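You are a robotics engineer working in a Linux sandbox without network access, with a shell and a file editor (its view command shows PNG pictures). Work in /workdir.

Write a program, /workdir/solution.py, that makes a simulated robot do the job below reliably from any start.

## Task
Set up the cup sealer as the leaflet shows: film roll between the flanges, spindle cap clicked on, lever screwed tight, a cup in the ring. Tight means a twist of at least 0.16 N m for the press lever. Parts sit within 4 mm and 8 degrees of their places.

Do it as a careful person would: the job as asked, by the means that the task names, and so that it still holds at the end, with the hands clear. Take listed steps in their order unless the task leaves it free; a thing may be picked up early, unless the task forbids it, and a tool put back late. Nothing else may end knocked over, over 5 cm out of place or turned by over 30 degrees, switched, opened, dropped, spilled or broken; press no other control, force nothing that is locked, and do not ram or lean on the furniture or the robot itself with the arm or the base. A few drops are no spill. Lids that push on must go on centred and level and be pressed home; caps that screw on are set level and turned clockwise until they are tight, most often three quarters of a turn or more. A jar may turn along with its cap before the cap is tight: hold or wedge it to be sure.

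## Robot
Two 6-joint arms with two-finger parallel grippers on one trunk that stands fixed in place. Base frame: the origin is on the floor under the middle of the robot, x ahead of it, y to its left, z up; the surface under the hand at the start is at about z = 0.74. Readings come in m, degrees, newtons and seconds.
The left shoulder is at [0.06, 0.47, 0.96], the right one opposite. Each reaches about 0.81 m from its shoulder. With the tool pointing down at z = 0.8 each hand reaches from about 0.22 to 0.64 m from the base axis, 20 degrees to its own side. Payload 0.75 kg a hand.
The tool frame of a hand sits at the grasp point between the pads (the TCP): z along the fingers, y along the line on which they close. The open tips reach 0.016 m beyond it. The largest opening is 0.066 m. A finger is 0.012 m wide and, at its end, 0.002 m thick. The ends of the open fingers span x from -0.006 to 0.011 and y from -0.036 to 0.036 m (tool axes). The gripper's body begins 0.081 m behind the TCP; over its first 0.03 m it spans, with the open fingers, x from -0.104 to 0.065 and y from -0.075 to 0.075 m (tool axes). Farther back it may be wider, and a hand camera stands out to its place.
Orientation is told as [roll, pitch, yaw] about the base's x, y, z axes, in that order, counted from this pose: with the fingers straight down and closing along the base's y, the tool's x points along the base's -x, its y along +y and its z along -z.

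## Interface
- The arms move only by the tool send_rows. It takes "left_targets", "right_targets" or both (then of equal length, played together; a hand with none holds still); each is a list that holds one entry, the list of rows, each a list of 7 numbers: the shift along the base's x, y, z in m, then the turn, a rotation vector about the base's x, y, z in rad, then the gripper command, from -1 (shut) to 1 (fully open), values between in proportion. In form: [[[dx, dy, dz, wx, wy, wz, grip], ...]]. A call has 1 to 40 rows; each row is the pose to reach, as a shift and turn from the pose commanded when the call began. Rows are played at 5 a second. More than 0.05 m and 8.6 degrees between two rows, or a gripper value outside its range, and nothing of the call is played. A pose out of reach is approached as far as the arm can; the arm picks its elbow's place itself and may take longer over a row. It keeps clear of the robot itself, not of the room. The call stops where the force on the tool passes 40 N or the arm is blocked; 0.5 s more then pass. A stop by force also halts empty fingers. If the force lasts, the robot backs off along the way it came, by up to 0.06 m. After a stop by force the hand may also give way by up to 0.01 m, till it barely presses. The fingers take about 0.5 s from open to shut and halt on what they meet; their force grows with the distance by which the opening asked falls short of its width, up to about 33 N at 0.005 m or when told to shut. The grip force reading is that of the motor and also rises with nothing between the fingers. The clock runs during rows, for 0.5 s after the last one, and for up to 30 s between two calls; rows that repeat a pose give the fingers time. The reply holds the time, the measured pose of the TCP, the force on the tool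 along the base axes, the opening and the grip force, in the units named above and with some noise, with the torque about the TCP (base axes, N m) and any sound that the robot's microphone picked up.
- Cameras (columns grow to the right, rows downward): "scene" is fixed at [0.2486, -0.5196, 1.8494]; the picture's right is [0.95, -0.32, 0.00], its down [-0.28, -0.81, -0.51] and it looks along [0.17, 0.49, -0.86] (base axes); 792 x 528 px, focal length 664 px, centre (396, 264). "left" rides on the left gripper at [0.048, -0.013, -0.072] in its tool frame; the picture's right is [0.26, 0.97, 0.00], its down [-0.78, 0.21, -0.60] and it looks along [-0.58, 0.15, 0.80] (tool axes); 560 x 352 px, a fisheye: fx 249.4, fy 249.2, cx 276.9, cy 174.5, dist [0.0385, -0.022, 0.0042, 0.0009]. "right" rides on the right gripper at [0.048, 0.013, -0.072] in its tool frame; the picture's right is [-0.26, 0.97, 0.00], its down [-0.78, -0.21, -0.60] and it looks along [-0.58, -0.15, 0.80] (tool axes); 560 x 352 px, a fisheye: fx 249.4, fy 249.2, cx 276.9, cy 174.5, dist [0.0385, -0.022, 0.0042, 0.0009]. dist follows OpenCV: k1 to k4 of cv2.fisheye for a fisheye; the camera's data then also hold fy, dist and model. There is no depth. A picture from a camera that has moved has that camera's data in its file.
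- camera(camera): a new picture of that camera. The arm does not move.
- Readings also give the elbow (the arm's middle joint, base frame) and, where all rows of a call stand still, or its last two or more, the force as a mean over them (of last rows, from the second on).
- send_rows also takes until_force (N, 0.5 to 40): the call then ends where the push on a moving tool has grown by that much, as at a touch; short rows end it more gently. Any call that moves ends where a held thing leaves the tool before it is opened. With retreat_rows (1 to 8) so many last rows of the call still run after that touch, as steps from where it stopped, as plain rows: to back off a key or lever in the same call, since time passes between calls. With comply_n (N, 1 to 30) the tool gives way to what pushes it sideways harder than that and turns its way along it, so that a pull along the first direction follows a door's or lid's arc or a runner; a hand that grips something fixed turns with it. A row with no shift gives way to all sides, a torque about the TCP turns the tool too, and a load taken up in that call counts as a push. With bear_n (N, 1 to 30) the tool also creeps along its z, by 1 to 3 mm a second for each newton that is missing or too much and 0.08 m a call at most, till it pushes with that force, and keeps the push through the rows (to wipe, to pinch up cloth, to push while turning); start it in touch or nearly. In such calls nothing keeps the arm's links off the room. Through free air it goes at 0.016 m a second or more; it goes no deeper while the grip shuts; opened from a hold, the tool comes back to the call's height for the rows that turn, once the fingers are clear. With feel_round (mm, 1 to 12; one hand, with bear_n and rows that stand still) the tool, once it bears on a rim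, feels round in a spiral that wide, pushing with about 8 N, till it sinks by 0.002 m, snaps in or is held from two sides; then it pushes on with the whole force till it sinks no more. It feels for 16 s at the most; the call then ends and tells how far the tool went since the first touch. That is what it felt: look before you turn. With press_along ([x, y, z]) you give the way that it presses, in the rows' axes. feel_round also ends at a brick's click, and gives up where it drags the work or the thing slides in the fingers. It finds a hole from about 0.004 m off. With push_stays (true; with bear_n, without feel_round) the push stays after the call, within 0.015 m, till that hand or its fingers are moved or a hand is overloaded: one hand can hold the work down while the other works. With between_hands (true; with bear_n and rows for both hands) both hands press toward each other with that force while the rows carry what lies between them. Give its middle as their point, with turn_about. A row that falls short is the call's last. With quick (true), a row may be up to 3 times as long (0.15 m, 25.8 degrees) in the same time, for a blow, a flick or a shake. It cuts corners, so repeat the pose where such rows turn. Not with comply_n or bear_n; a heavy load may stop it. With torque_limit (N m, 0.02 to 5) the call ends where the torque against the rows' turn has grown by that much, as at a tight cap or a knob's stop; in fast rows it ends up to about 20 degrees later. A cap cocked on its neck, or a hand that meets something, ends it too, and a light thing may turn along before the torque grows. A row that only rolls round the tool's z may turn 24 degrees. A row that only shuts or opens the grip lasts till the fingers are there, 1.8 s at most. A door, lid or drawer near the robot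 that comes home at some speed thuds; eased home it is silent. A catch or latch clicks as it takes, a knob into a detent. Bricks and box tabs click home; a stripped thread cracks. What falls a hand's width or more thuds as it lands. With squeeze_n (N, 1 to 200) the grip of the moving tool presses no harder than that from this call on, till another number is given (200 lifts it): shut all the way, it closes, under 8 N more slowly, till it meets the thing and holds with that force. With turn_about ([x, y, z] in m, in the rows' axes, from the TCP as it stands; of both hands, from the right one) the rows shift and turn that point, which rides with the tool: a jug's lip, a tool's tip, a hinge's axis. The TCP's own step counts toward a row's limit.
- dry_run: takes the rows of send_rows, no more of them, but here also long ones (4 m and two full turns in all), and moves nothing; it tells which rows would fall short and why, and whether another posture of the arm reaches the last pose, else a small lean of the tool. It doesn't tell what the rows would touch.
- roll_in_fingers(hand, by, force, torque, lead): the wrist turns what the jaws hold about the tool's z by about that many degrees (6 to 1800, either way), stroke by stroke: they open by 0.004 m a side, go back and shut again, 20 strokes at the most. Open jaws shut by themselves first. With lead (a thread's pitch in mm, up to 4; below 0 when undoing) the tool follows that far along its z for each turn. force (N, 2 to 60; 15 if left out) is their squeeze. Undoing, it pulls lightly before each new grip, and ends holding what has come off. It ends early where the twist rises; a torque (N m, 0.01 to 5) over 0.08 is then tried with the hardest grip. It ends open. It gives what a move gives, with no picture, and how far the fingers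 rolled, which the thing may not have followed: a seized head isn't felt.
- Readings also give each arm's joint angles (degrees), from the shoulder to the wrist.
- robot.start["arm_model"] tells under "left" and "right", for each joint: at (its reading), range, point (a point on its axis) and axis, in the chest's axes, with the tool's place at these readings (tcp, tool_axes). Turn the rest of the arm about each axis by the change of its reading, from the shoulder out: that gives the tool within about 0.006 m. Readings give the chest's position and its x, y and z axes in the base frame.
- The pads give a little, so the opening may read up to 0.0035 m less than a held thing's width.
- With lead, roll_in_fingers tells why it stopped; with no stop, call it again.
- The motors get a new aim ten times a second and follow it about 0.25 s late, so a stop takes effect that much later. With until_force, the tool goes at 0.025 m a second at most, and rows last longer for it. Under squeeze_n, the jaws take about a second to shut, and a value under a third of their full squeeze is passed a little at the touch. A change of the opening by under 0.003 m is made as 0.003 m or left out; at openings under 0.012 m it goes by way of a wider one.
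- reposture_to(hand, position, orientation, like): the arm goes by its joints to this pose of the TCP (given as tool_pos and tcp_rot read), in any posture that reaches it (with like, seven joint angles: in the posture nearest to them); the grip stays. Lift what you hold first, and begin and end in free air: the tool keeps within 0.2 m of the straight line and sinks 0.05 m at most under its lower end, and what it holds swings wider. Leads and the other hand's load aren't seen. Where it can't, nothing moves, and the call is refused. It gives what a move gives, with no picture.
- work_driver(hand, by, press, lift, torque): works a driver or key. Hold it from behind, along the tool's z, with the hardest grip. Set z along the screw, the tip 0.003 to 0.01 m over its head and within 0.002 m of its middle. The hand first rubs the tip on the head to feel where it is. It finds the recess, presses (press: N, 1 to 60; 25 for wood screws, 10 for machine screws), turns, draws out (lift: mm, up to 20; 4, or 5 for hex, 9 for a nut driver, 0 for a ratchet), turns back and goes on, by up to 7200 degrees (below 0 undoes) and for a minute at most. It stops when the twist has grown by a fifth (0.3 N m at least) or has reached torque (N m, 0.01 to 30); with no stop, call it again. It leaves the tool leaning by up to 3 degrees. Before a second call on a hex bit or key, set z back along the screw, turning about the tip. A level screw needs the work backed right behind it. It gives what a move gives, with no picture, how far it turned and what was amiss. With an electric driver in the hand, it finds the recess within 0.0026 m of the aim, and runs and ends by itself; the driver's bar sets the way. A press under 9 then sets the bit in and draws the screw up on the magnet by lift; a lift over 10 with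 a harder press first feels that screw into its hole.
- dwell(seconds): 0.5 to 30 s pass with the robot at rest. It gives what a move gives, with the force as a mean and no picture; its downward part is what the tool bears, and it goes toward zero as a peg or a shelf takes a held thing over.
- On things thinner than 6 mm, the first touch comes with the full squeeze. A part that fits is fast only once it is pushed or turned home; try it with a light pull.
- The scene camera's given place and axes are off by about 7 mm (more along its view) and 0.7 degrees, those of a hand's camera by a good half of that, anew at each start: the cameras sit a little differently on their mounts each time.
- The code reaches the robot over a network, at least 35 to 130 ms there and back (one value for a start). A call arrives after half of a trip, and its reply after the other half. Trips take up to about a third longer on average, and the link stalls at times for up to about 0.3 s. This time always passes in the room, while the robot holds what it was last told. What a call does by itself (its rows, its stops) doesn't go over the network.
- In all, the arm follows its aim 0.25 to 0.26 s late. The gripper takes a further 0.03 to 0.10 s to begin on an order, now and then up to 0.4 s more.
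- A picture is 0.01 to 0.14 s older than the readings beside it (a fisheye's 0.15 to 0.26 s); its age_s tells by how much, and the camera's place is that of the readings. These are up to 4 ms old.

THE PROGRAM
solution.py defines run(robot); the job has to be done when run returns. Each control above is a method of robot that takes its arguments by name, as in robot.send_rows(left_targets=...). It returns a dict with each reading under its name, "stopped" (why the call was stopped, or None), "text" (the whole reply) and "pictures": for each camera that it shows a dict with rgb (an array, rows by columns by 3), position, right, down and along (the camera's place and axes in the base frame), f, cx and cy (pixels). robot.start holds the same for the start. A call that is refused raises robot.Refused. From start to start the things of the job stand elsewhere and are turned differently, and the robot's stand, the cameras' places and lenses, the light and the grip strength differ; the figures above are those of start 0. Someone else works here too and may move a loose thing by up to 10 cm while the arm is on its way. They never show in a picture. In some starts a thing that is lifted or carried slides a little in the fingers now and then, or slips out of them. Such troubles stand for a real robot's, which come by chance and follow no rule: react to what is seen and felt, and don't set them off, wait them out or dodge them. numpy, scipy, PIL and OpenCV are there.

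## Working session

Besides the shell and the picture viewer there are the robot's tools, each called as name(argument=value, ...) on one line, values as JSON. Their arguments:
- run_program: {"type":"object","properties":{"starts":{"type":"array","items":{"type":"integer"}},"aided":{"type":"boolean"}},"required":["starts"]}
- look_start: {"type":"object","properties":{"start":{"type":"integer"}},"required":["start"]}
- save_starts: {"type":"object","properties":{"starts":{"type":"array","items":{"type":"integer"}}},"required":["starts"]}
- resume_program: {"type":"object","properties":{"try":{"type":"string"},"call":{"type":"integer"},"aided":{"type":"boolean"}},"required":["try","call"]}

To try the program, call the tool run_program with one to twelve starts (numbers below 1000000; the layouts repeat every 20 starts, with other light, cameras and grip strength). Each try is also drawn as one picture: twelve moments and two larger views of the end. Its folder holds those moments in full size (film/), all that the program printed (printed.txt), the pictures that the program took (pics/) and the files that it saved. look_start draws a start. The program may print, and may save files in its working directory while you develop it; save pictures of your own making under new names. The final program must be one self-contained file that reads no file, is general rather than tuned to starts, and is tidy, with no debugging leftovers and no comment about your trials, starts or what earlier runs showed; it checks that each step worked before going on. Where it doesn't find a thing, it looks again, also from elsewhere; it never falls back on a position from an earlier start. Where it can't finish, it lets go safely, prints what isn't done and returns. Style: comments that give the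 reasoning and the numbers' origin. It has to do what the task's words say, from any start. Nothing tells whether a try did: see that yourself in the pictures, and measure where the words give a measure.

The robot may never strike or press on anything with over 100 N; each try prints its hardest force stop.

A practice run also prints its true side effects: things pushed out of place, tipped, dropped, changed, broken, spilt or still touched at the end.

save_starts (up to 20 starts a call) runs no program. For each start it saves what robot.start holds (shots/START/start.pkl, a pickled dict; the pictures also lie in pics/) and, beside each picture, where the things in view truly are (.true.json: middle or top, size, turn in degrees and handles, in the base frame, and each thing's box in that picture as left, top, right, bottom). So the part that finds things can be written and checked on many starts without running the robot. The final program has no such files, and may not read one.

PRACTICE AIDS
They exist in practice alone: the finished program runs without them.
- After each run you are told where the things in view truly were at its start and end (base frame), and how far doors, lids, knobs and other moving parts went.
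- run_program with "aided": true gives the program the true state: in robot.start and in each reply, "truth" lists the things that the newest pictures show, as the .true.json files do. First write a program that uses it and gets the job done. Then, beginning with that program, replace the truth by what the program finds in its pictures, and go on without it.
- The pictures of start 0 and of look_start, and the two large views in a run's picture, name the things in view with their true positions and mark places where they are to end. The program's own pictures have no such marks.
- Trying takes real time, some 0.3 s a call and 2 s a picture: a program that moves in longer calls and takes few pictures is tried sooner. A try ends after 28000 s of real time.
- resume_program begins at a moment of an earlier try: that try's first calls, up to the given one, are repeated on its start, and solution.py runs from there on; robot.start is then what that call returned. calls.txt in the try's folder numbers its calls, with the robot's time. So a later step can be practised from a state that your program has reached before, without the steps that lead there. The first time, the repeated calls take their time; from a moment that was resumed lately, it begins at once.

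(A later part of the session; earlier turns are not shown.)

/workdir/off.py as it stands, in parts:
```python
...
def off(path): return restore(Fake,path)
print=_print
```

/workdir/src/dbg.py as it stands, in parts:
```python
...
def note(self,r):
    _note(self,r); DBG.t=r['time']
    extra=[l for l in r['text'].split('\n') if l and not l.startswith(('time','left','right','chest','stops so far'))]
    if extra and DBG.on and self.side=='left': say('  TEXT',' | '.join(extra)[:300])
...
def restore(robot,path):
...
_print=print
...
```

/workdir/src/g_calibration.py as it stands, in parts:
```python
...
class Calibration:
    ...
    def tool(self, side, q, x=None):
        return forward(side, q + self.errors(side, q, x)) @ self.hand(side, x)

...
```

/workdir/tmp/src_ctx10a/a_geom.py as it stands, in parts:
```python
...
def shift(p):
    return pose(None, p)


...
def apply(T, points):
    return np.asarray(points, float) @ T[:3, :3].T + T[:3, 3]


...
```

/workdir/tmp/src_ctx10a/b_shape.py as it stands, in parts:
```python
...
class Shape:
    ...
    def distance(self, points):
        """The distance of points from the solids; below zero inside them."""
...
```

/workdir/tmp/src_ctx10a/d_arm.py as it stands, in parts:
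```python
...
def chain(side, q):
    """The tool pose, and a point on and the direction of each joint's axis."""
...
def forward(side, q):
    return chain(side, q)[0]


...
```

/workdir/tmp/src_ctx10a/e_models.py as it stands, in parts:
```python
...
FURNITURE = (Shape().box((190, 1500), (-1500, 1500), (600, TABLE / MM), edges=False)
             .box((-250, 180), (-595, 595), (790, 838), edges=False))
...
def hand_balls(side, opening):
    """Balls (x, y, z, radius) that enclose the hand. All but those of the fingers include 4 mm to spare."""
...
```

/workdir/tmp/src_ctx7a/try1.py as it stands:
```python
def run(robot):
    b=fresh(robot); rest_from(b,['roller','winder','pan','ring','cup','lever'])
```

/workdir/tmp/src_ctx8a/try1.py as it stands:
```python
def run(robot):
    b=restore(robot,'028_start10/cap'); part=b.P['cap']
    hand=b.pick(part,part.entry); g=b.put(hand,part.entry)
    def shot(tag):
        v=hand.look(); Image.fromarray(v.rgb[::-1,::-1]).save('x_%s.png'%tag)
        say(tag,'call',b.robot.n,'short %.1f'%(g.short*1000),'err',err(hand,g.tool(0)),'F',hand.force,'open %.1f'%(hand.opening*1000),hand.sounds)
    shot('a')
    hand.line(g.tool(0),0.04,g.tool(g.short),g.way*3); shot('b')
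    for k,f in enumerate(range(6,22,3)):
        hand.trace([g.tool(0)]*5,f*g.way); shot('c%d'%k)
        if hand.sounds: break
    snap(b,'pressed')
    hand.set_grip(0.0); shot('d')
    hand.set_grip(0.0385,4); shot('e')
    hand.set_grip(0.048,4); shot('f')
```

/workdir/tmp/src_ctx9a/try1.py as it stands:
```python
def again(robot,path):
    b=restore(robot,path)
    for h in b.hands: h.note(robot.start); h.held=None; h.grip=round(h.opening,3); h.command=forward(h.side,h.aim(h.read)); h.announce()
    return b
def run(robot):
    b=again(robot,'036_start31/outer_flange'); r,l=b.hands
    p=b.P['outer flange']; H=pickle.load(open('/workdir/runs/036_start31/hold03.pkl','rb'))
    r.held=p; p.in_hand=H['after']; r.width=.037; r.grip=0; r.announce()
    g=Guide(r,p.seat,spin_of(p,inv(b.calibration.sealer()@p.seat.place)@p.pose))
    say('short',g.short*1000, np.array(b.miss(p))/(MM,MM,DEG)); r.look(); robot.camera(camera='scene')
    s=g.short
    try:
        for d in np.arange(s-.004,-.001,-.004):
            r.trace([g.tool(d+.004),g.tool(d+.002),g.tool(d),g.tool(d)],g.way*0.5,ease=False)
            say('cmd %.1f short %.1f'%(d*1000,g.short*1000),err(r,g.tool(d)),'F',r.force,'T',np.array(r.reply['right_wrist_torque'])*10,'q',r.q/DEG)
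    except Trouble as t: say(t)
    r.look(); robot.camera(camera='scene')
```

```bash
cd /workdir; awk '$0 ~ /80[5-9]\.|81[0-3]\./' runs/043_start61/calls.txt | cut -c1-300 | head; python3 - <<'E'
from PIL import Image
im=Image.open('/workdir/runs/043_start61/film.png'); print(im.size)
E
ls runs/043_start61/film | head -20; cat off.py
```

```text
269 806.2 s send_rows
270 806.3 s camera
271 807.9 s send_rows
272 810.3 s send_rows
273 811.0 s send_rows
274 812.3 s send_rows
(1280, 1000)
00_0s.png
01_34s.png
02_63s.png
03_111s.png
04_176s.png
05_253s.png
06_330s.png
07_472s.png
08_595s.png
09_826s.png
10_973s.png
11_1082s.png
# offline restore of a snapshot: b=off('017*/cap')
import os; os.environ['OMP_NUM_THREADS']=os.environ['OPENBLAS_NUM_THREADS']='1'
exec(open('/workdir/dev.py').read())
os.makedirs('/workdir/tmp/o',exist_ok=True); os.chdir('/workdir/tmp/o'); exec(open('/workdir/src/dbg.py').read()); os.chdir('/workdir')
class Fake: start=None; Refused=Exception
def off(path): return restore(Fake,path)
print=_print
```

View /workdir/runs/043_start61/film.png

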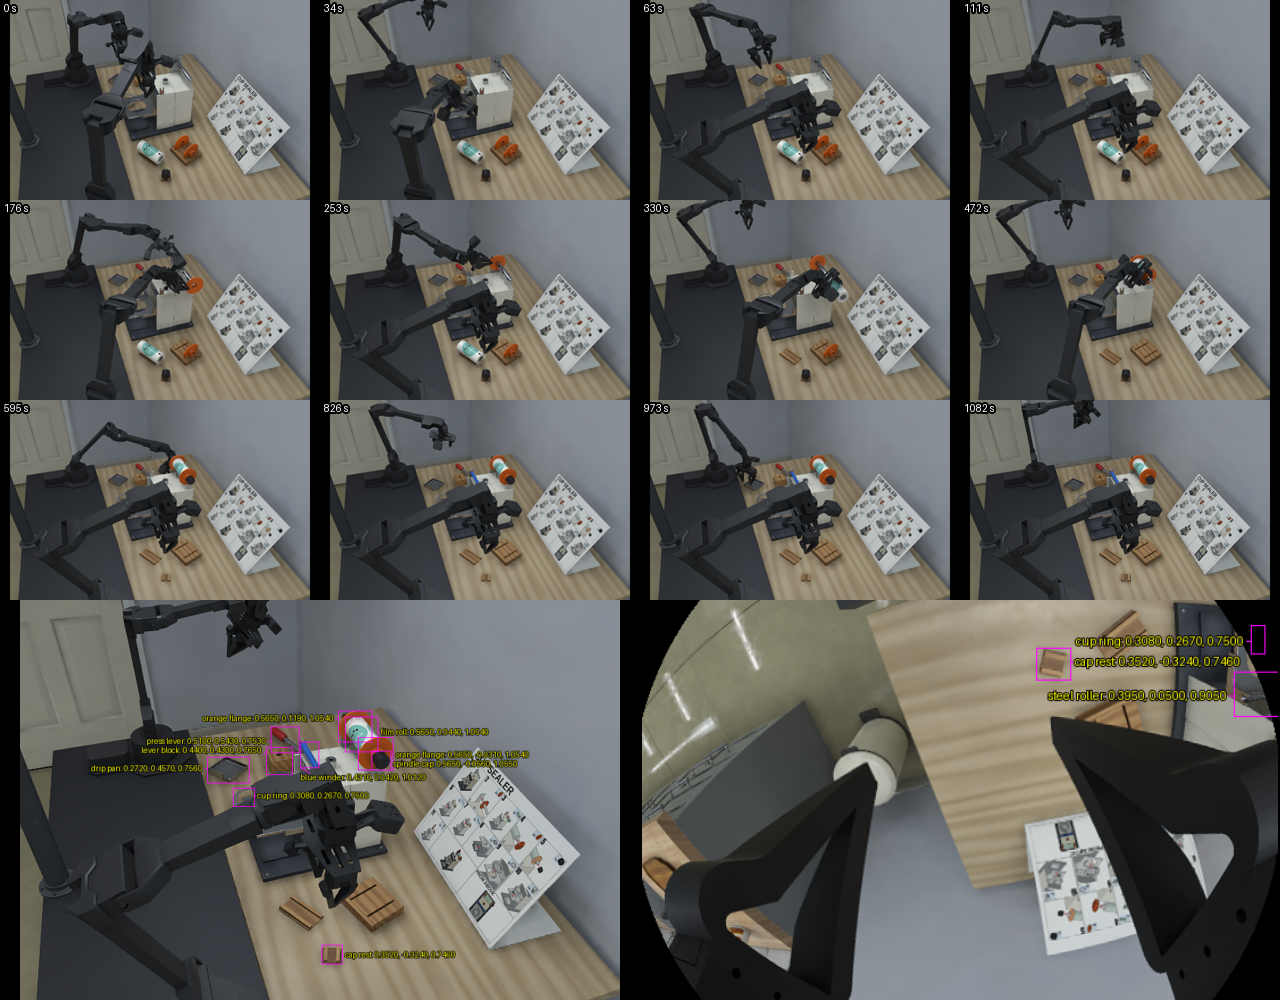

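```bash
cd /workdir; cat > tmp/g61.py <<'E'
exec(open('/workdir/off.py').read())
b=off('043_start61/pan')
h=b.hands[1]
for q in ([13,-3,155,2,31,48],[13,-1,155,1,27,50],[13,1,155,1,24,50]):
    q=np.radians(q); T=forward('left',q); B=hand_balls('left',0.066)
    C=apply(T,B[:,:3]); d=FURNITURE.distance(C)-B[:,3]
    k=np.argsort(d)[:6]
    print(T[:3,3]*1000, [(int(i),round(d[i]*1000)) for i in k], C[k[0]]*1000, B[k[0]]*1000)
    print(chain('left',q)[1]*1000)
E
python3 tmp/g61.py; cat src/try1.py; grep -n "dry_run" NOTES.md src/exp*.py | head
```

```text
[228.9 427.3 798.3] [(11, 2), (9, 2), (7, 9), (5, 14), (13, 16), (3, 17)] [188.8 454.9 850.4] [ 18.   47.5 -50.   13. ]
[[  60.   470.   960. ]
 [  60.   470.   960. ]
 [ 102.6  460.2 1262.7]
 [ 239.8  428.5  997.8]
 [ 239.8  428.5  997.8]
 [ 239.8  428.5  997.8]]
[237.3 427.5 791.6] [(11, 2), (9, 9), (13, 16), (7, 16), (41, 17), (5, 21)] [194.8 454.1 842.3] [ 18.   47.5 -50.   13. ]
[[  60.   470.   960. ]
 [  60.   470.   960. ]
 [ 112.9  457.8 1261. ]
 [ 241.   428.2  991.4]
 [ 241.   428.2  991.4]
 [ 241.   428.2  991.4]]
[241.7 426.6 785.1] [(11, 5), (9, 13), (13, 13), (41, 17), (7, 20), (49, 22)] [198.3 453.4 834.9] [ 18.   47.5 -50.   13. ]
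[[  60.   470.   960. ]
 [  60.   470.   960. ]
 [ 123.1  455.4 1258.9]
 [ 242.   428.   984.9]
 [ 242.   428.   984.9]
 [ 242.   428.   984.9]]
def again(robot,path):
    b=restore(robot,path); b.whim=0
    for h in b.hands: h.note(robot.start); h.held=None; h.grip=round(h.opening,3); h.command=forward(h.side,h.aim(h.read)); h.adrift=True; h.announce()
    return b
def run(robot):
    b=again(robot,'030_start0/inner_flange'); p=b.P['inner flange']
    p.origin=p.pose; b.record(p,b.calibration.sealer()@p.seat.short_by(p.seat.mouth+.006))
    b.free_hands(False); b.locate(p); say('found',p.pose[:3,3]*1000,p.pose[:3,2])
    rest_from(b,['inner flange'])
```

```bash
cd /workdir; awk '$1>1300' runs/043_start74/log.txt | grep -E "=====|PRINT|MEASURE|choose|stroke|thread|torque|enter|heard" | awk '{ if ($2=="torque") printf "%s ", $3; else print "\n" $0 }' | grep -v '^$' | cut -c1-700 | head -60
```

```text
0.21 0.24 0.15 0.11 0.15 0.16 0.17 0.16 0.17 0.16 0.16 0.17 0.19 0.16 0.20 0.10 0.14 0.17 0.13 0.17 0.15 0.13 0.18 0.15 0.15 0.17 0.15 0.19 0.17 0.16 0.17 0.12 0.13 0.10 0.15 0.12 0.12 0.27 0.22 0.24 0.24 0.29 0.25 0.29 0.23 0.32 0.18 0.20 0.22 0.27 0.23 0.23 
1835.8 MEASURE lever short 0.3 aside 0.6 tilt 0.2
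1835.8 stroke 70 left p [ -4.3   0.  144.5] z [ 0.9 -0.  -0.5]
0.15 0.17 0.20 0.13 0.31 0.49 0.31 0.34 0.25 0.43 0.25 0.34 0.31 0.47 0.28 0.35 0.24 0.43 0.31 0.27 0.26 0.45 0.27 
2095.3 MEASURE lever short -0.5 aside 1.2 tilt 0.1
2095.3 stroke 70 left p [ -4.3   0.  144.5] z [ 0.9 -0.  -0.5]
0.18 0.17 0.20 0.17 0.21 0.22 0.22 0.18 0.24 0.24 0.23 0.23 0.23 0.22 0.27 0.28 0.20 0.46 0.24 0.21 0.21 0.23 0.27 
2375.9 MEASURE lever short -0.4 aside 1.4 tilt 0.2
2375.9 stroke 70 left p [ -4.3   0.  144.5] z [ 0.9 -0.  -0.5]
0.18 0.16 0.19 0.20 0.23 0.25 0.23 0.24 0.21 0.21 0.16 0.22 0.22 0.21 0.25 0.24 0.29 0.43 0.25 0.28 0.24 0.42 0.28 
2657.3 MEASURE lever short -0.5 aside 1.3 tilt 0.1
2657.3 stroke 70 left p [ -4.3   0.  144.5] z [ 0.9 -0.  -0.5]
0.16 0.16 0.22 0.18 0.30 0.44 0.24 0.16 0.26 0.22 0.21 0.19 0.31 0.42 0.25 0.28 0.26 0.43 0.27 0.31 0.24 0.48 0.30 
2932.7 MEASURE lever short -0.4 aside 1.0 tilt 0.1
2932.7 stroke 70 left p [ -4.3   0.  144.5] z [ 0.9 -0.  -0.5]
0.15 0.15 0.19 0.16 0.31 0.44 0.22 0.29 0.21 0.39 0.22 0.30 0.23 0.46 0.27 0.28 0.27 0.47 0.17 0.28 0.25 0.46 0.26 
3188.4 PRINT lever: the lever doesn't come home | finish<install
3218.9 MEASURE lever short 1.1 aside 0.4 tilt 0.1
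3218.9 stroke 70 left p [ -4.3   0.  144.5] z [ 0.9 -0.  -0.5]
0.15 0.19 0.16 0.19 0.26 0.24 0.25 0.22 0.24 0.22 0.24 0.21 0.24 0.23 0.21 0.25 0.27 0.20 0.23 0.25 0.26 0.19 0.21 0.30 
3522.6 MEASURE lever short 0.3 aside 1.0 tilt 0.7
3522.6 stroke 70 left p [ -4.3   0.  144.5] z [ 0.9 -0.  -0.5]
0.15 0.15 0.20 0.15 0.22 0.24 0.28 0.32 0.19 0.41 0.26 0.31 0.20 0.44 0.21 0.28 0.23 0.46 0.24 0.31 0.21 0.42 0.20 
3781.8 MEASURE lever short 0.5 aside 0.6 tilt 0.4
3781.8 stroke 70 left p [ -4.3   0.  144.5] z [ 0.9 -0.  -0.5]
0.21 0.18 0.16 0.16 0.17 0.23 0.26 0.30 0.26 0.40 0.26 0.29 0.27 0.41 0.27 0.33 0.28 0.51 0.31 0.28 0.23 0.44 0.28 
4050.6 MEASURE lever short -0.5 aside 1.2 tilt 0.1
4050.6 stroke 70 left p [ -4.3   0.  144.5] z [ 0.9 -0.  -0.5]
0.17 0.17 0.19 0.19 0.29 0.39 0.26 0.18 0.26 0.28 0.27 0.35 0.28 0.48 0.31 0.31 0.27 0.44 0.25 0.34 0.25 0.43 0.26 
4311.8 MEASURE lever short 0.3 aside 0.8 tilt 0.6
4311.8 stroke 70 left p [ -4.3   0.  144.5] z [ 0.9 -0.  -0.5]
0.16 0.18 0.15 0.22 0.37 0.42 0.24 0.35 0.23 0.41 0.29 0.27 0.25 0.28 0.22 0.31 0.24 0.48 0.25 0.31 0.27 0.45 0.27 
4571.2 MEASURE lever short -0.5 aside 1.3 tilt 0.2
4571.2 stroke 70 left p [ -4.3   0.  144.5] z [ 0.9 -0.  -0.5]
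0.20 0.16 0.17 0.21 0.30 0.41 0.24 0.27 0.21 0.23 0.21 0.23 0.18 0.21 0.22 0.23 0.25 0.22 0.21 0.24 0.23 0.19 0.21 
4843.3 PRINT lever: the lever doesn't come home | finish<install
4879.4 MEASURE lever short 0.9 aside 0.4 tilt 0.1
4879.4 stroke 70 left p [ -4.3   0.  144.5] z [ 0.9 -0.  -0.5]
0.20 0.20 0.16 0.15 0.25 0.23 0.24 0.22 0.28 0.33 0.25 0.34 0.27 0.39 0.25 0.30 0.33 0.47 0.24 0.31 0.23 0.44 0.23 
5151.5 MEASURE lever short 0.1 aside 0.9 tilt 0.6
5151.5 stroke 70 left p [ -4.3   0.  144.5] z [ 0.9 -0.  -0.5]
0.16 0.17 0.17 0.19 0.27 0.46 0.23 0.30 0.28 0.46 0.23 0.29 0.30 0.42 0.23 0.36 0.25 0.44 0.27 0.30 0.23 0.44 0.27 
5412.9 MEASURE lever short 0.5 aside 0.9 tilt 0.5
5412.9 stroke 70 left p [ -4.3   0.  144.5] z [ 0.9 -0.  -0.5]
0.16 0.21 0.18 0.18 0.23 0.22 0.26 0.27 0.20 0.19 0.20 0.17 0.26 0.23 0.21 0.26 0.25 0.22 0.18 0.22 0.29 0.43 0.29 
5699.5 MEASURE lever short 0.5 aside 0.5 tilt 0.4
5699.5 stroke 70 left p [ -4.3   0.  144.5] z [ 0.9 -0.  -0.5]
0.19 0.14 0.18 0.18 0.27 0.30 0.22 0.31 0.28 0.46 0.27 0.34 0.27 0.43 0.24 0.28 0.23 0.44 0.24 0.34 0.26 0.45 0.23 
5959.3 MEASURE lever short -0.3 aside 1.4 tilt 0.5
5959.3 stroke 70 left p [ -4.3   0.  144.5] z [ 0.9 -0.  -0.5]
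0.19 0.18 0.20 0.15 0.22 0.23 0.19 0.28 0.28 0.47 0.29 0.30 0.28 0.44 0.25 0.25 0.24 0.24 0.25 0.28 0.23 0.41 0.26 
6236.0 MEASURE lever short 0.4 aside 0.8 tilt 0.5
6236.0 stroke 70 left p [ -4.3   0.  144.5] z [ 0.9 -0.  -0.5]
0.21 0.16 0.19 0.18 0.24 0.20 0.22 0.25 0.26 0.23 0.28 0.21 0.27 0.19 0.23 0.27 0.21 0.27 0.21 0.18 0.22 0.28 0.27 
6516.6 PRINT lever: the lever doesn't come home | finish<install
6541.8 MEASURE lever short 0.3 aside 0.5 tilt 0.2
6541.8 stroke 70 left p [ -4.3   0.  144.5] z [ 0.9 -0.  -0.5]
0.19 0.15 0.13 0.18 0.30 0.44 0.30 0.27 0.26 0.49 0.28 0.12 0.30 0.45 0.23 0.16 0.32 0.44 0.26 0.21 0.24 0.28 0.27 
6814.0 MEASURE lever short 0.4 aside 0.9 tilt 0.6
6814.0 stroke 70 left p [ -4.3   0.  144.5] z [ 0.9 -0.  -0.5]
```

```bash
cd /workdir; for s in 60 64 65 68 70 71 73 75; do echo "== $s"; grep -E "MEASURE lever|stroke|torque" runs/043_start$s/log.txt | awk '{ if ($2=="torque") printf "%s ", $3; else print "\n" $0 }' | grep -v '^$' | cut -c1-400; done
```

```text
== 60
1365.7 MEASURE lever short 9.9 aside 0.2 tilt 0.2
1365.7 stroke 90 left p [ -3.8   2.2 160.5] z [ 0.8 -0.4 -0.5]
0.20 0.20 0.21 0.23 0.23 0.20 0.22 0.30 0.24 0.21 0.20 0.23 0.21 0.23 0.21 0.23 0.24 0.21 0.23 0.23 0.20 0.20 0.23 0.22 0.22 0.27 0.25 0.52 0.48 0.55 
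1704.9 MEASURE lever short 0.2 aside 1.4 tilt 0.1
== 64
1266.5 MEASURE lever short 9.1 aside 1.0 tilt 0.4
1266.5 stroke 40 left p [ -2.8  -3.3 144.5] z [ 0.6  0.7 -0.5]
0.07 0.07 0.10 0.10 0.14 0.18 0.15 0.12 0.13 0.13 0.15 0.15 0.15 0.12 0.16 0.15 0.14 0.16 0.12 0.13 0.13 0.11 0.13 0.12 0.13 0.17 0.10 0.12 0.14 0.12 0.16 0.14 0.13 0.16 0.14 0.14 0.12 0.14 0.12 0.11 0.13 0.12 0.17 0.11 0.14 0.13 0.15 0.16 0.12 0.16 0.15 0.14 0.14 0.14 0.13 0.10 0.41 0.26 0.54 0.48 
1751.1 MEASURE lever short 0.4 aside 1.1 tilt 0.3
== 65
1313.0 MEASURE lever short 9.8 aside 0.1 tilt 0.0
1313.0 stroke 50 left p [ -4.3  -0.8 144.5] z [ 0.9  0.2 -0.5]
0.15 0.15 0.17 0.16 0.17 0.23 0.15 0.17 0.19 0.13 0.13 0.18 0.13 0.18 0.18 0.14 0.17 0.15 0.18 0.19 0.22 0.12 0.18 0.18 0.20 0.16 0.17 0.18 0.18 0.17 0.13 0.16 0.15 0.15 0.15 0.14 0.18 0.17 0.16 0.15 0.17 0.17 0.17 0.18 0.15 0.34 0.43 0.32 0.65 0.66 
1746.4 MEASURE lever short 0.3 aside 0.8 tilt 0.4
== 68
1361.9 MEASURE lever short 9.5 aside 1.1 tilt 0.8
1361.9 stroke 30 right p [  5.   -6.  146.5] z [-0.6  0.7 -0.5]
0.12 0.15 0.17 0.11 0.14 0.18 0.11 0.20 0.15 0.14 0.13 0.14 0.19 0.14 0.14 0.12 0.15 0.19 0.13 0.13 0.13 0.15 0.13 0.14 0.17 0.12 0.14 0.16 0.15 0.15 0.09 0.14 0.15 0.13 0.12 0.14 0.16 0.11 0.17 0.18 0.14 0.13 0.17 0.11 0.13 0.18 0.18 0.18 0.15 0.16 0.13 0.14 0.15 0.15 0.17 0.13 0.14 0.17 0.12 0.17 0.12 0.16 0.12 0.15 0.14 0.14 0.12 0.13 0.16 0.12 0.14 0.11 0.10 0.35 0.54 0.50 
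1944.2 MEASURE lever short 0.1 aside 0.5 tilt 0.2
== 70
1345.0 MEASURE lever short 8.8 aside 0.8 tilt 0.3
1345.0 stroke 70 left p [  0.8  -4.3 144.5] z [-0.2  0.9 -0.5]
0.19 0.17 0.19 0.16 0.16 0.20 0.18 0.20 0.20 0.15 0.18 0.21 0.20 0.17 0.17 0.23 0.21 0.17 0.18 0.16 0.20 0.18 0.16 0.19 0.18 0.18 0.19 0.21 0.18 0.17 0.20 0.17 0.22 0.17 0.38 0.18 0.29 0.43 0.49 0.20 0.33 0.55 
1748.0 MEASURE lever short -0.5 aside 0.5 tilt 0.4
== 71
1323.9 MEASURE lever short 8.4 aside 1.9 tilt 0.1
1323.9 stroke 70 left p [ -0.   -4.3 144.5] z [ 0.   0.9 -0.5]
0.19 0.21 0.16 0.22 0.17 0.21 0.17 0.13 0.20 0.18 0.19 0.15 0.17 0.14 0.15 0.16 0.20 0.13 0.12 0.17 0.17 0.18 0.14 0.16 0.20 0.19 0.16 0.15 0.15 0.20 0.16 0.18 0.14 0.37 0.48 0.24 0.30 0.67 0.40 0.23 0.32 0.60 
1816.7 MEASURE lever short 0.2 aside 0.7 tilt 0.3
== 73
1269.2 MEASURE lever short 10.0 aside 0.9 tilt 0.1
1269.2 stroke 70 left p [ -4.1  -1.5 144.5] z [ 0.8  0.3 -0.5]
0.23 0.21 0.23 0.25 0.21 0.25 0.23 0.22 0.28 0.20 0.21 0.22 0.20 0.24 0.22 0.22 0.22 0.22 0.23 0.14 0.26 0.29 0.23 0.23 0.22 0.21 0.27 0.28 0.25 0.21 0.27 0.21 0.26 0.27 0.49 0.40 0.49 0.50 
1636.2 MEASURE lever short 0.3 aside 0.2 tilt 0.5
== 75
1434.4 MEASURE lever short 9.7 aside 0.1 tilt 0.2
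1434.4 stroke 80 left p [ -4.1  -1.5 144.5] z [ 0.8  0.3 -0.5]
0.21 0.18 0.22 0.19 0.22 0.23 0.23 0.19 0.24 0.17 0.22 0.25 0.20 0.23 0.26 0.23 0.22 0.22 0.21 0.28 0.22 0.21 0.22 0.26 0.20 0.25 0.22 0.26 0.28 0.27 0.45 0.23 0.48 0.67 
1804.3 MEASURE lever short -0.5 aside 0.3 tilt 0.5
```

```bash
cd /workdir; awk '$1>1050 && $1<1130' runs/043_start73/log.txt | cut -c1-200 | head -40; echo; awk '$1>690 && $1<745' runs/043_start71/log.txt | cut -c1-200 | head -40
```

```text
1051.3   travel l [54. 23. 76. -0. 82. 37.] err [-0.   0.1 -0.  -0.  -0.  -0.1]
1051.3   fit f058 fit<measure share 0.79 agree 0.79 (0.79/247 0.79/281) z [-0.2 -0.2  0.  -0.   0.1  0.3] sealer 0.75/228 0.76/369
1051.3 MEASURE ring short 0.3 aside 0.3 tilt 1.1
1051.3 PRINT done: ring | 
1051.3 SNAP cup call 357 wall 1071 cpu 104 rss 307 MB camera 77 reposture_to 2 send_rows 792
1051.3 ===== cup
1051.3 choose cup 1.13 left 0 p [  0.  46. 111.] z [ 0.  0. -1.]
1061.6   travel l [ 21.  34.  66.   7.  83. 125.] err [ 0.   0.  -0.2  0.   0.3  0.2]
1061.6   fit f059 fit<close_fit share 0.74 agree 0.74 (0.74/181) z [ 0.2 -0.  -0.   0.4 -1.7 -1. ] sealer 0.77/259
1061.6 choose cup 1.13 left 0 p [-35.2  29.6 111. ] z [ 0.  0. -1.]
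1066.7   travel l [ 20.  14. 100.  -0.  66.  70.] err [ 0.1 -0.1  0.2 -0.1 -0.4  0.1]
1066.7   fit f060 fit<close_fit share 0.78 agree 0.78 (0.74/181 0.82/167) z [ 0.  -0.  -0.   0.   0.2 -0. ] sealer 0.77/259 0.74/47
1069.1   line l err [-0.2 -0.4 -0.2] F [ 3.6 -1.1  0.4] q [ 20.  17. 103.  -0.  60.  70.]
1069.1   settle 0.4 [-0.2 -0.4 -0.2]
1069.1   fit f061 fit<close_fit share 0.78 agree 0.79 (0.73/180 0.83/167 0.80/154) z [-0.  -0.1 -0.   0.   0.1  0. ] sealer 0.77/259 0.74/47 0.77/47
1072.0   line l err [1.9 0.6 3.3] F [ 1.6 -0.4  4.4] q [ 20.  19. 105.  -0.  55.  70.]
1074.8   settle 2.6 [1.3 1.2 1.9]
1076.6 PRINT cup: the fingers closed to 0 mm on the cup | take<pick<bring<install
1079.4   line l err [-1.3  1.3 -3.1] F [-1.6  0.1 -1.7] q [ 20.  14. 101.  -0.  65.  70.]
1082.2   travel l [19. 10. 93. 29. 70. 84.] err [-0.2  0.2  0.   0.1  0.2 -0.1]
1086.3   travel l [ 9.  9. 94. 17. 99. 22.] err [ 0.  -0.   0.1  0.  -0.2 -0.1]
1091.1   travel l [ 3. 19. 80. 26. 67. 99.] err [-0.   0.   0.1 -0.1  0.1 -0. ]
1094.1   travel l [ 18.  25.  71.  21.  64. 116.] err [ 0.1  0.  -0.2 -0.   0.2  0.1]
1094.1   fit f062 fit<search share 0.67 agree 0.67 (0.67/55 0.65/48 0.68/41 0.67/37) z [-0.1 -0.1  0.5  0.  -0.8 -0.1] sealer 0.75/283 0.71/258 0.76/156 0.72/329
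1094.1   finder f063 share 0.78 colour 0.88 score 0.88
1094.1 FIND find_near cup True [417.1 281.6 792.2] [  2.   -0.4 100. ]
1094.1 choose cup 1.13 left 0 p [-29.6  35.2 111. ] z [ 0.  0. -1.]
1104.1   travel l [ -4.  23. 102.  43.  66. 146.] err [-0.2  0.1  0.1  0.1 -0.  -0.2]
1104.1   fit f064 fit<close_fit share 0.69 agree 0.69 (0.69/165) z [-0.4 -0.4  0.   0.5  0.6  0.5] sealer 0.74/211
1104.1 choose cup 1.13 left 0 p [-29.6  35.2 111. ] z [ 0.  0. -1.]
1112.8   travel l [ 24.   7. 110.   1.  63.  64.] err [-0.1  0.1 -0.1  0.3 -0.4 -0.2]
1112.8   fit f065 fit<close_fit share 0.73 agree 0.73 (0.65/162 0.80/175) z [ 0.  -0.2  0.  -0.5 -0.5 -0.5] sealer 0.74/211 0.70/85
1115.4   line l err [ 0.1  0.3 -0.5] F [ 0.9 -0.2 -1.3] q [ 25.  10. 114.   0.  56.  65.]
1115.4   settle 0.4 [ 0.1  0.3 -0.5]
1115.4   fit f066 fit<close_fit share 0.74 agree 0.74 (0.64/162 0.80/174 0.79/150) z [-0.1 -0.   0.  -0.2 -0.1  0. ] sealer 0.74/211 0.70/85 0.72/77
1118.3   line l err [-0.5  0.6 -0.2] F [ 2.4 -0.8  0.4] q [ 25.  13. 116.   0.  51.  65.]
1118.3   settle 0.8 [-0.5  0.6 -0.2]
1123.3   line l err [-0.8 -0.3  0.7] F [ 0.5 -0.3 -0.3] q [ 25.   6. 111.   0.  62.  65.]
1123.3   fit f067 check_hold<check_hold share 0.75 agree 0.75 (0.75/178) z [-2.6 -0.4  0.9  1.8  0.7 -0.1] sealer -
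1123.3   HOLD True turn [-3.9 -1.2  1.3] shift [ 4.6  0.9 -0.2]

 696.6   travel r [  0. -24.  96.   0. 108.   0.] err [-0.  -0.4  0.3  0.  -0.2 -0.1]
 696.6   fit f038 check_hold<check_hold share 0.65 agree 0.65 (0.64/68 0.72/53 0.59/37) z [-0.  -1.   0.1  0.6 -0.4  0.5] sealer 0.74/205 0.73/500 0.71/201
 696.6   HOLD True turn [-0.  -3.1  0.2] shift [ 1.4 -0.5  1.2]
 699.9   line l err [ 0.5 -0.1  0.7] F [-1.3  4.1 -2.7] q [ 64.  42.  62. -54.  75.  -6.]
 702.3   line l err [-0.2  0.9 -1.7] F [-2.1  5.3 -2.7] q [ 64.  44.  63. -54.  74.  -4.]
 703.7   settle 0.5 [ 0.5 -0.3  0.4]
 706.7   line l err [-0.3 -0.6  1.5] F [-2.8  6.6 -1. ] q [ 64.  45.  64. -54.  73.  -2.]
 706.7  enter True depth 8.6
 708.3   line l err [ 0.2  0.1 -1.7] F [-4.9  6.3  8. ] q [ 64.  45.  64. -55.  73.  -1.]
 708.3  slide to 0.0: short -1.1
 709.7   grip 14.5 force 29.3
 711.1   grip 27.7 force 0.1
 714.1   line l err [ 0.4 -0.6 -5.4] F [ 2.2 -5.2 -0.2] q [ 69.  43.  63. -54.  79.  -2.]
 718.5   travel l [ 56.  19.  81. -30.  72. -57.] err [ 0.1  0.5 -0.   0.1  0.1 -0.2]
 718.5   fit f039 fit<measure share 0.66 agree 0.65 (0.64/82 0.67/121) z [-0.3  0.  -0.2 -2.4 -0.1 -0.3] sealer 0.66/181 0.70/494
 718.5 MEASURE roller short -0.3 aside 6.1 tilt 0.9
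 718.5 PRINT roller: neither hand can take the roller further | slide_on<finish<install
 721.8   travel l [ 56.  19.  81. -31.  72. -57.] err [-0.   0.1  0.4 -0.1 -0.3  0.5]
 728.2   travel l [ 69.  24.  90. -49.  71.  55.] err [-0.1  0.2 -0.2 -0.2 -0.2 -0.1]
 728.2   fit f040 fit<<lambda> share 0.59 agree 0.59 (0.62/116 0.56/110) z [-0.1  0.  -0.3  0.5  0.1 -0.9] sealer 0.68/498 0.66/401
 728.2   fit f041 fit<<lambda> share 0.72 agree 0.72 (0.65/100 0.79/97) z [ 0.  -0.   0.   2.1 -0.7 -1.2] sealer 0.68/498 0.66/401
 728.2   fit f042 fit<<lambda> share 0.55 agree 0.56 (0.64/119 0.47/125) z [ 0.4 -0.   0.  -1.6 -0.2 -2.2] sealer 0.68/498 0.66/401
 728.2   fit f043 fit<<lambda> share 0.54 agree 0.55 (0.66/119 0.43/125) z [-0.   0.  -0.1 -0.6  0.1 -1.2] sealer 0.68/498 0.66/401
 728.2   adopt f044 4 best agree 0.72 share 0.72 colour 0.43 support 141 [470.9  90.7 895.5]
 728.2 FIND find_in_seat roller True [470.9  90.7 895.5] [  0.9 100.    0.1]
 728.2 choose roller 0.24 left 0 p [9.5 5.5 0. ] z [-0.9 -0.5  0. ]
 740.0   travel l [ 67.  30.  80. -45.  69.  95.] err [ 0.1 -0.2  0.3 -0.1 -0.1  0.4]
 740.0   fit f045 fit<close_fit share 0.82 agree 0.82 (0.82/90) z [ 0.1 -0.   0.   0.7 -0.2 -0.8] sealer 0.65/441
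 740.0 choose roller 0.01 left 0 p [9.5 5.5 0. ] z [-0.9 -0.5  0. ]
```

```bash
cd /workdir; awk '$1>=740 && $1<860' runs/043_start71/log.txt | cut -c1-200 | head -44; python3 - <<'E'
from PIL import Image
ims=[Image.open('/workdir/runs/043_start71/f%03d.jpg'%k) for k in (39,44)]
W=max(i.width for i in ims); H=sum(i.height for i in ims)
o=Image.new('RGB',(W,H)); y=0
for i in ims: o.paste(i,(0,y)); y+=i.height
o.save('/workdir/tmp/v.png'); print(o.size)
E
```

```text
 740.0   travel l [ 67.  30.  80. -45.  69.  95.] err [ 0.1 -0.2  0.3 -0.1 -0.1  0.4]
 740.0   fit f045 fit<close_fit share 0.82 agree 0.82 (0.82/90) z [ 0.1 -0.   0.   0.7 -0.2 -0.8] sealer 0.65/441
 740.0 choose roller 0.01 left 0 p [9.5 5.5 0. ] z [-0.9 -0.5  0. ]
 747.1   travel l [ 65.  24. 102. -77.  54.  25.] err [-0.  -0.1  0.1  0.  -0.   0.1]
 747.1   fit f046 fit<close_fit share 0.62 agree 0.63 (0.82/90 0.43/96) z [ 0.4 -0.   0.8 -0.3 -0.2  0.1] sealer 0.65/441 0.63/200
 749.6   line l err [ 0.1 -0.8 -0.7] F [ 1.  -3.  -1.1] q [ 62.  30.  97. -77.  53.  24.]
 749.6   settle 1.0 [ 0.1 -0.8 -0.7]
 749.6   fit f047 fit<close_fit share 0.64 agree 0.63 (0.37/93 0.76/96 0.77/102) z [ 1.   0.   0.8 -1.9 -0.1 -0.1] sealer 0.65/441 0.63/200 0.60/129
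 752.3   line l err [0.6 0.3 0.8] F [ 0.6  1.  -1.2] q [ 61.  33.  93. -76.  55.  22.]
 752.3   settle 1.0 [0.6 0.3 0.8]
 757.5   line l err [0.2 0.  4.3] F [-0.6 -0.5 -1.7] q [ 61.  27.  90. -70.  57.  12.]
 757.5   fit f048 check_hold<check_hold share 0.70 agree 0.70 (0.70/55) z [-0.  -0.6 -0.2 -0.   0.   0.7] sealer 0.67/179
 757.5   HOLD True turn [-0.  -1.9 -0.3] shift [-0.1  0.1  1.8]
 762.3   travel l [ 63.  19.  97. -58.  55.   4.] err [ 0.  -0.2  0.1  0.  -0.1 -0.3]
 770.5   travel r [  41.   17.   94.   61.   30. -159.] err [ 0.2  0.3 -0.1 -0.5  0.   0.5]
 774.7   travel r [  53.   16.   67.    3.   50. -163.] err [-0.1 -0.4  0.4  0.6  0.2 -0.5]
 782.9   travel r [  0. -24.  96.   0. 108.   0.] err [ 0.1  0.2 -0.3 -0.  -0.2  0.1]
 782.9   fit f049 check_hold<check_hold share 0.43 agree 0.42 (0.54/74 0.31/58 0.40/62) z [-0.1 -0.9  0.1  0.9  0.3 -2.6] sealer 0.70/294 0.75/631 0.74/414
 782.9   HOLD True turn [-0.1 -3.1 -0.3] shift [ 10.4   0.3 -21. ]
 786.8   line l err [-0.  -0.1  1.8] F [-2.1  2.  -1.5] q [ 59.  28.  87. -58.  55.   1.]
 789.2   line l err [-0.1  1.7 -0.1] F [ 0.3  0.9 -2.1] q [ 58.  30.  89. -59.  54.   4.]
 790.6   settle 0.8 [-0.2  0.8  0.2]
 793.6   line l err [0.  0.1 0.7] F [-2.5  4.5 -3.4] q [ 59.  31.  89. -61.  53.   6.]
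 793.6  enter True depth 9.3
 795.2   line l err [ 0.8 -0.1 -0.7] F [-3.   0.1 11.5] q [ 59.  32.  89. -62.  52.   7.]
 795.2  slide to 0.0: short -0.7
 796.4   grip 10.6 force 28.6
 797.7   grip 23.8 force 0.0
 800.7   line l err [ 1.  -0.6 -4.8] F [-2.1  3.3 -0.9] q [ 64.  26.  92. -58.  58.   6.]
 811.5   travel l [ 44.  13.  78.   1.  59. 161.] err [ 0.   0.3  0.1 -0.1 -0.3  0.2]
 811.5   fit f050 fit<measure share 0.67 agree 0.68 (0.62/115 0.74/102) z [ 0.1 -0.   0.1 -0.5  0.6 -0. ] sealer 0.67/200 0.67/457
 811.5 MEASURE roller short -0.3 aside 0.4 tilt 0.1
 811.5 PRINT done: roller | 
 811.5 SNAP winder call 274 wall 859 cpu 85 rss 304 MB camera 68 reposture_to 2 send_rows 609
 811.5 ===== winder
 811.5 choose winder 0.81 left 0 p [-6.6  2.4 58. ] z [ 0.9 -0.3  0. ]
 828.0   travel l [ -2.  33.  90.  39.  35. 152.] err [-0.   0.1  0.1  0.   0.   0.1]
 828.0   fit f051 fit<close_fit share 0.80 agree 0.80 (0.80/104) z [-0.3  0.  -0.1  0.  -1.1 -0.4] sealer 0.65/42
 828.0 choose winder 0.81 left 0 p [-6.6  2.4 58. ] z [ 0.9 -0.3  0. ]
 835.9   travel l [ 3. 36. 84.  2. 40. 88.] err [-0.1 -0.  -0.  -0.2  0.3 -0.1]
 835.9   fit f052 fit<close_fit share 0.79 agree 0.79 (0.80/104 0.77/74) z [-0.1  0.  -0.   0.   0.2 -0.1] sealer 0.65/42 -
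 838.6   line l err [ 0.6 -0.5  1.8] F [0.8 0.5 0.1] q [ 3. 42. 81.  2. 37. 88.]
 838.6   settle 1.3 [ 0.6 -0.5  1.8]
 838.6   fit f053 fit<close_fit share 0.79 agree 0.79 (0.80/104 0.77/71 0.79/95) z [-0.1  0.  -0.   0.   0.2  0. ] sealer 0.65/42 - -
(1680, 1056)
```

View /workdir/tmp/v.png

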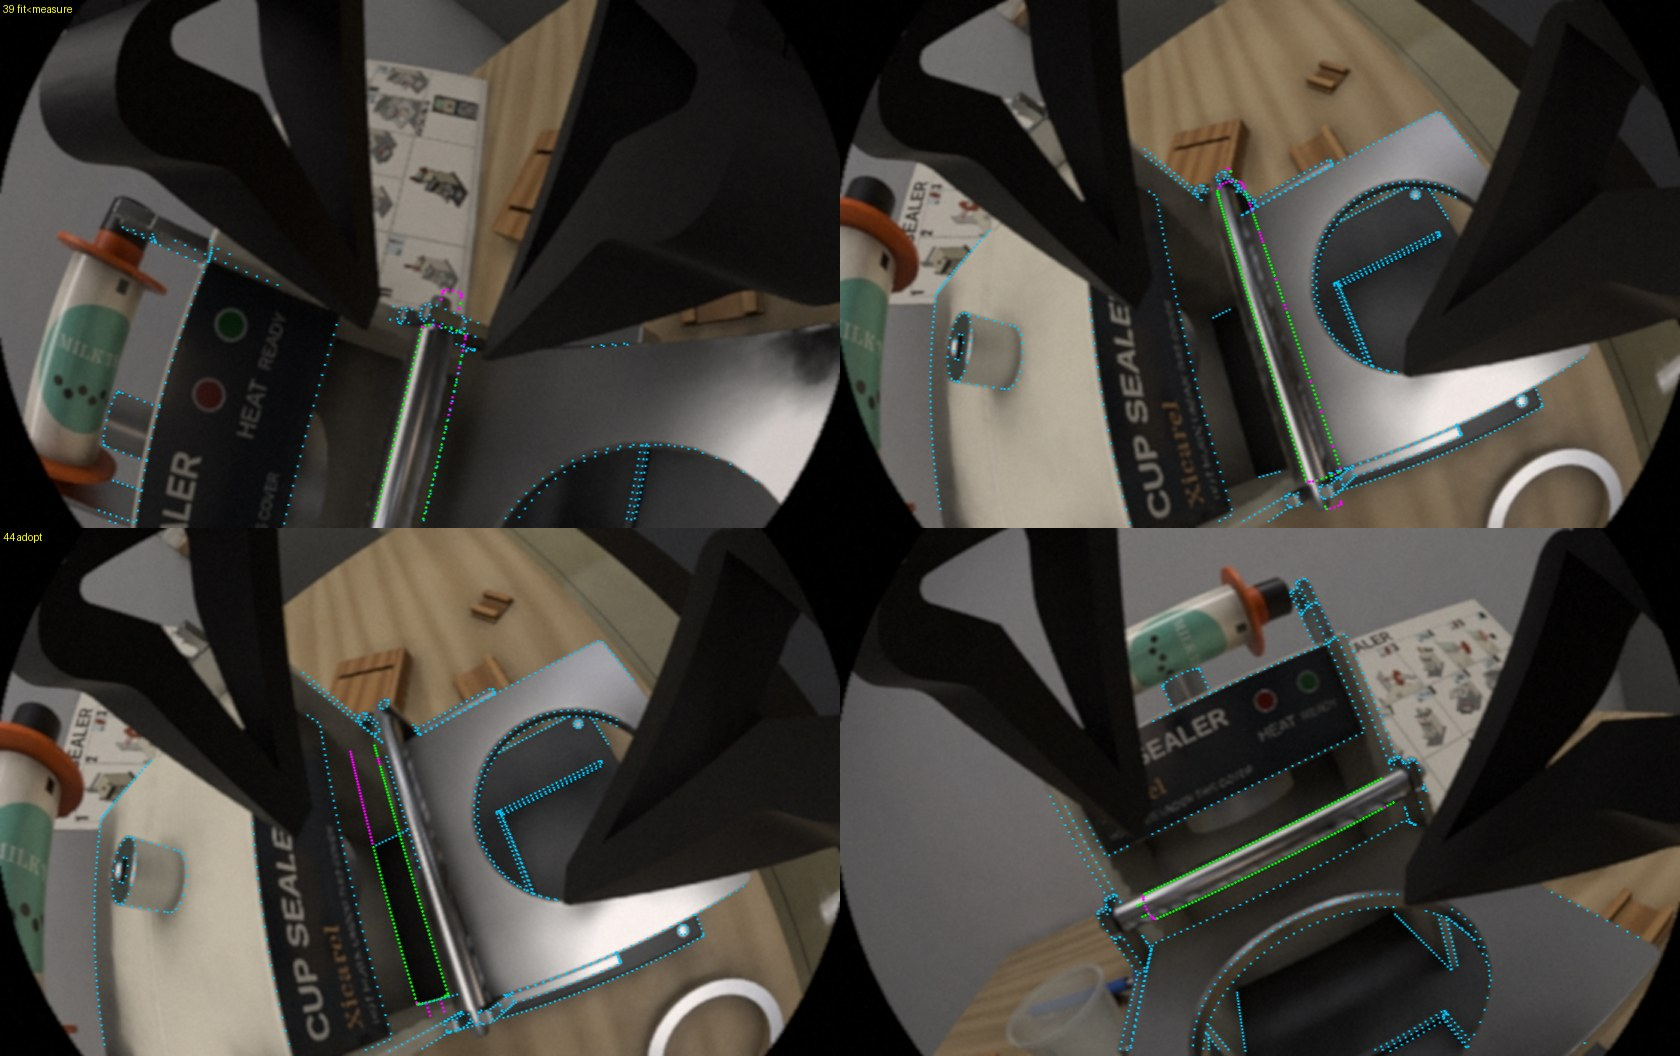

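```bash
cd /workdir; cat > src/exp9.py <<'E'
def run(robot):
    b=restore(robot,'043_start61/pan'); h=b.hands[1]
    for x in b.hands: x.note(robot.start)
    T0=forward('left',h.read); _print('read',T0[:3,3]*1000,h.tool[:3,3]*1000)
    for dx in (0.01,0,-0.01,-0.02,-0.04):
        r=robot.dry_run(left_targets=[[[dx,0,dz,0,0,0,1] for dz in (0,-0.01,-0.02,-0.03)]])
        T=shift((dx,0,-0.03))@h.tool; B=hand_balls('left',0.066)
        _print(dx,'gap %.1f'%((FURNITURE.distance(apply(T,B[:,:3]))-B[:,3])[[9,11,13]].min()*1000),r['text'][:400].replace('\n',' | '))
    for k in range(6):
        r=robot.send_rows(left_targets=[[[0,0,-0.006,0,0,0,1]]*3])
        _print(r['left_tool_pos'],r['left_ft_force'],r['left_wrist_torque'],[l for l in r['text'].split('\n') if l and not l.startswith(('time','left','right','chest'))])
    from PIL import Image
    Image.fromarray(robot.camera(camera='scene')['pictures']['scene']['rgb']).crop((130,60,400,260)).resize((1080,800),Image.BICUBIC).save('near.png')
E
./build.sh src/dbg.py src/exp9.py
```

```text
(no output)
```

resume_program(try="043_start61", call=270)

```text
start 61: the program ran to its end; ended at 814 s after 12 calls; force stops 0; side effects: sealer pan is still touched; picture: runs/044_start61/film.png
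truly, at the start (base frame, m): orange flange middle [0.48, -0.182, 0.788], turned 108.0 degrees; orange flange middle [0.505, -0.261, 0.788], turned 108.0 degrees; film roll middle [0.322, -0.186, 0.776], turned -149.0 degrees; steel roller middle [0.652, 0.228, 0.766], turned 91.0 degrees; blue winder middle [0.543, 0.309, 0.766], turned 86.0 degrees; drip pan middle [0.309, 0.501, 0.756], turned -53.0 degrees; cup ring middle [0.308, 0.267, 0.75], turned -91.0 degrees; plastic cup middle [0.444, 0.193, 0.792], turned -102.0 degrees; spindle cap middle [0.352, -0.325, 0.768], turned -112.0 degrees; press lever middle [0.51, 0.543, 0.753], turned -70.0 degrees; roll rest middle [0.322, -0.186, 0.746], turned -59.0 degrees; cap rest middle [0.352, -0.325, 0.746], turned -112.0 degrees; flange rest middle [0.493, -0.222, 0.753], turned -72.0 degrees
truly, at the end (base frame, m): orange flange middle [0.565, 0.119, 1.054], turned -180.0 degrees; orange flange middle [0.565, -0.031, 1.054], turned 0.0 degrees; film roll middle [0.565, 0.044, 1.054], turned 0.0 degrees; steel roller middle [0.395, 0.05, 0.905], turned 0.0 degrees; blue winder middle [0.431, 0.042, 1.012], turned 0.0 degrees; drip pan middle [0.272, 0.457, 0.756], turned -53.0 degrees; cup ring middle [0.308, 0.267, 0.75], turned -91.0 degrees; spindle cap middle [0.565, -0.056, 1.055], turned 0.0 degrees; press lever middle [0.51, 0.543, 0.753], turned -70.0 degrees; lever block middle [0.44, 0.43, 0.765], turned -90.0 degrees; cap rest middle [0.352, -0.324, 0.746], turned -112.0 degrees
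read [233.2 429.7 800.3] [233.6 428.9 798.8]
0.01 gap 9.6 every row is in reach
0 gap -0.4 every row is in reach
-0.01 gap -10.4 left hand would fall short: row 3, 4 (row 3: the arm would meet the robot's body; short by 0.013 m and 0.0 degrees; no clear posture reaches the last pose from here; it does with the tool turned by [-8.0, 12.0, 0.0] degrees about the base axes)
-0.02 gap -20.4 left hand would fall short: row 1, 2, 3, 4 (row 1: the arm would meet the robot's body; short by 0.006 m and 0.0 degrees; no clear posture reaches the last pose from here; it does with the tool turned by [-17.0, 25.0, 0.0] degrees about the base axes)
-0.04 gap -30.7 left hand would fall short: row 1, 2, 3, 4 (row 1: the arm would meet the robot's body; short by 0.026 m and 0.0 degrees; no clear posture reaches the last pose from here)
[0.2361, 0.4294, 0.7984] [-0.2, -0.5, 4.1] [0.06, 0.18, -0.04] []
[0.2373, 0.429, 0.7926] [-0.2, 0.2, 4.4] [0.07, 0.22, -0.05] []
[0.2388, 0.4289, 0.7865] [1.4, -1.3, 4.1] [0.05, 0.13, -0.04] []
[0.2386, 0.4289, 0.7809] [1.7, 0.0, 4.4] [0.07, 0.19, -0.03] []
[0.2388, 0.4287, 0.7751] [1.2, -1.0, 5.2] [0.05, 0.19, -0.01] []
[0.2396, 0.4285, 0.7719] [-1.3, -0.8, 39.5] [0.99, 1.17, 0.08] []
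```

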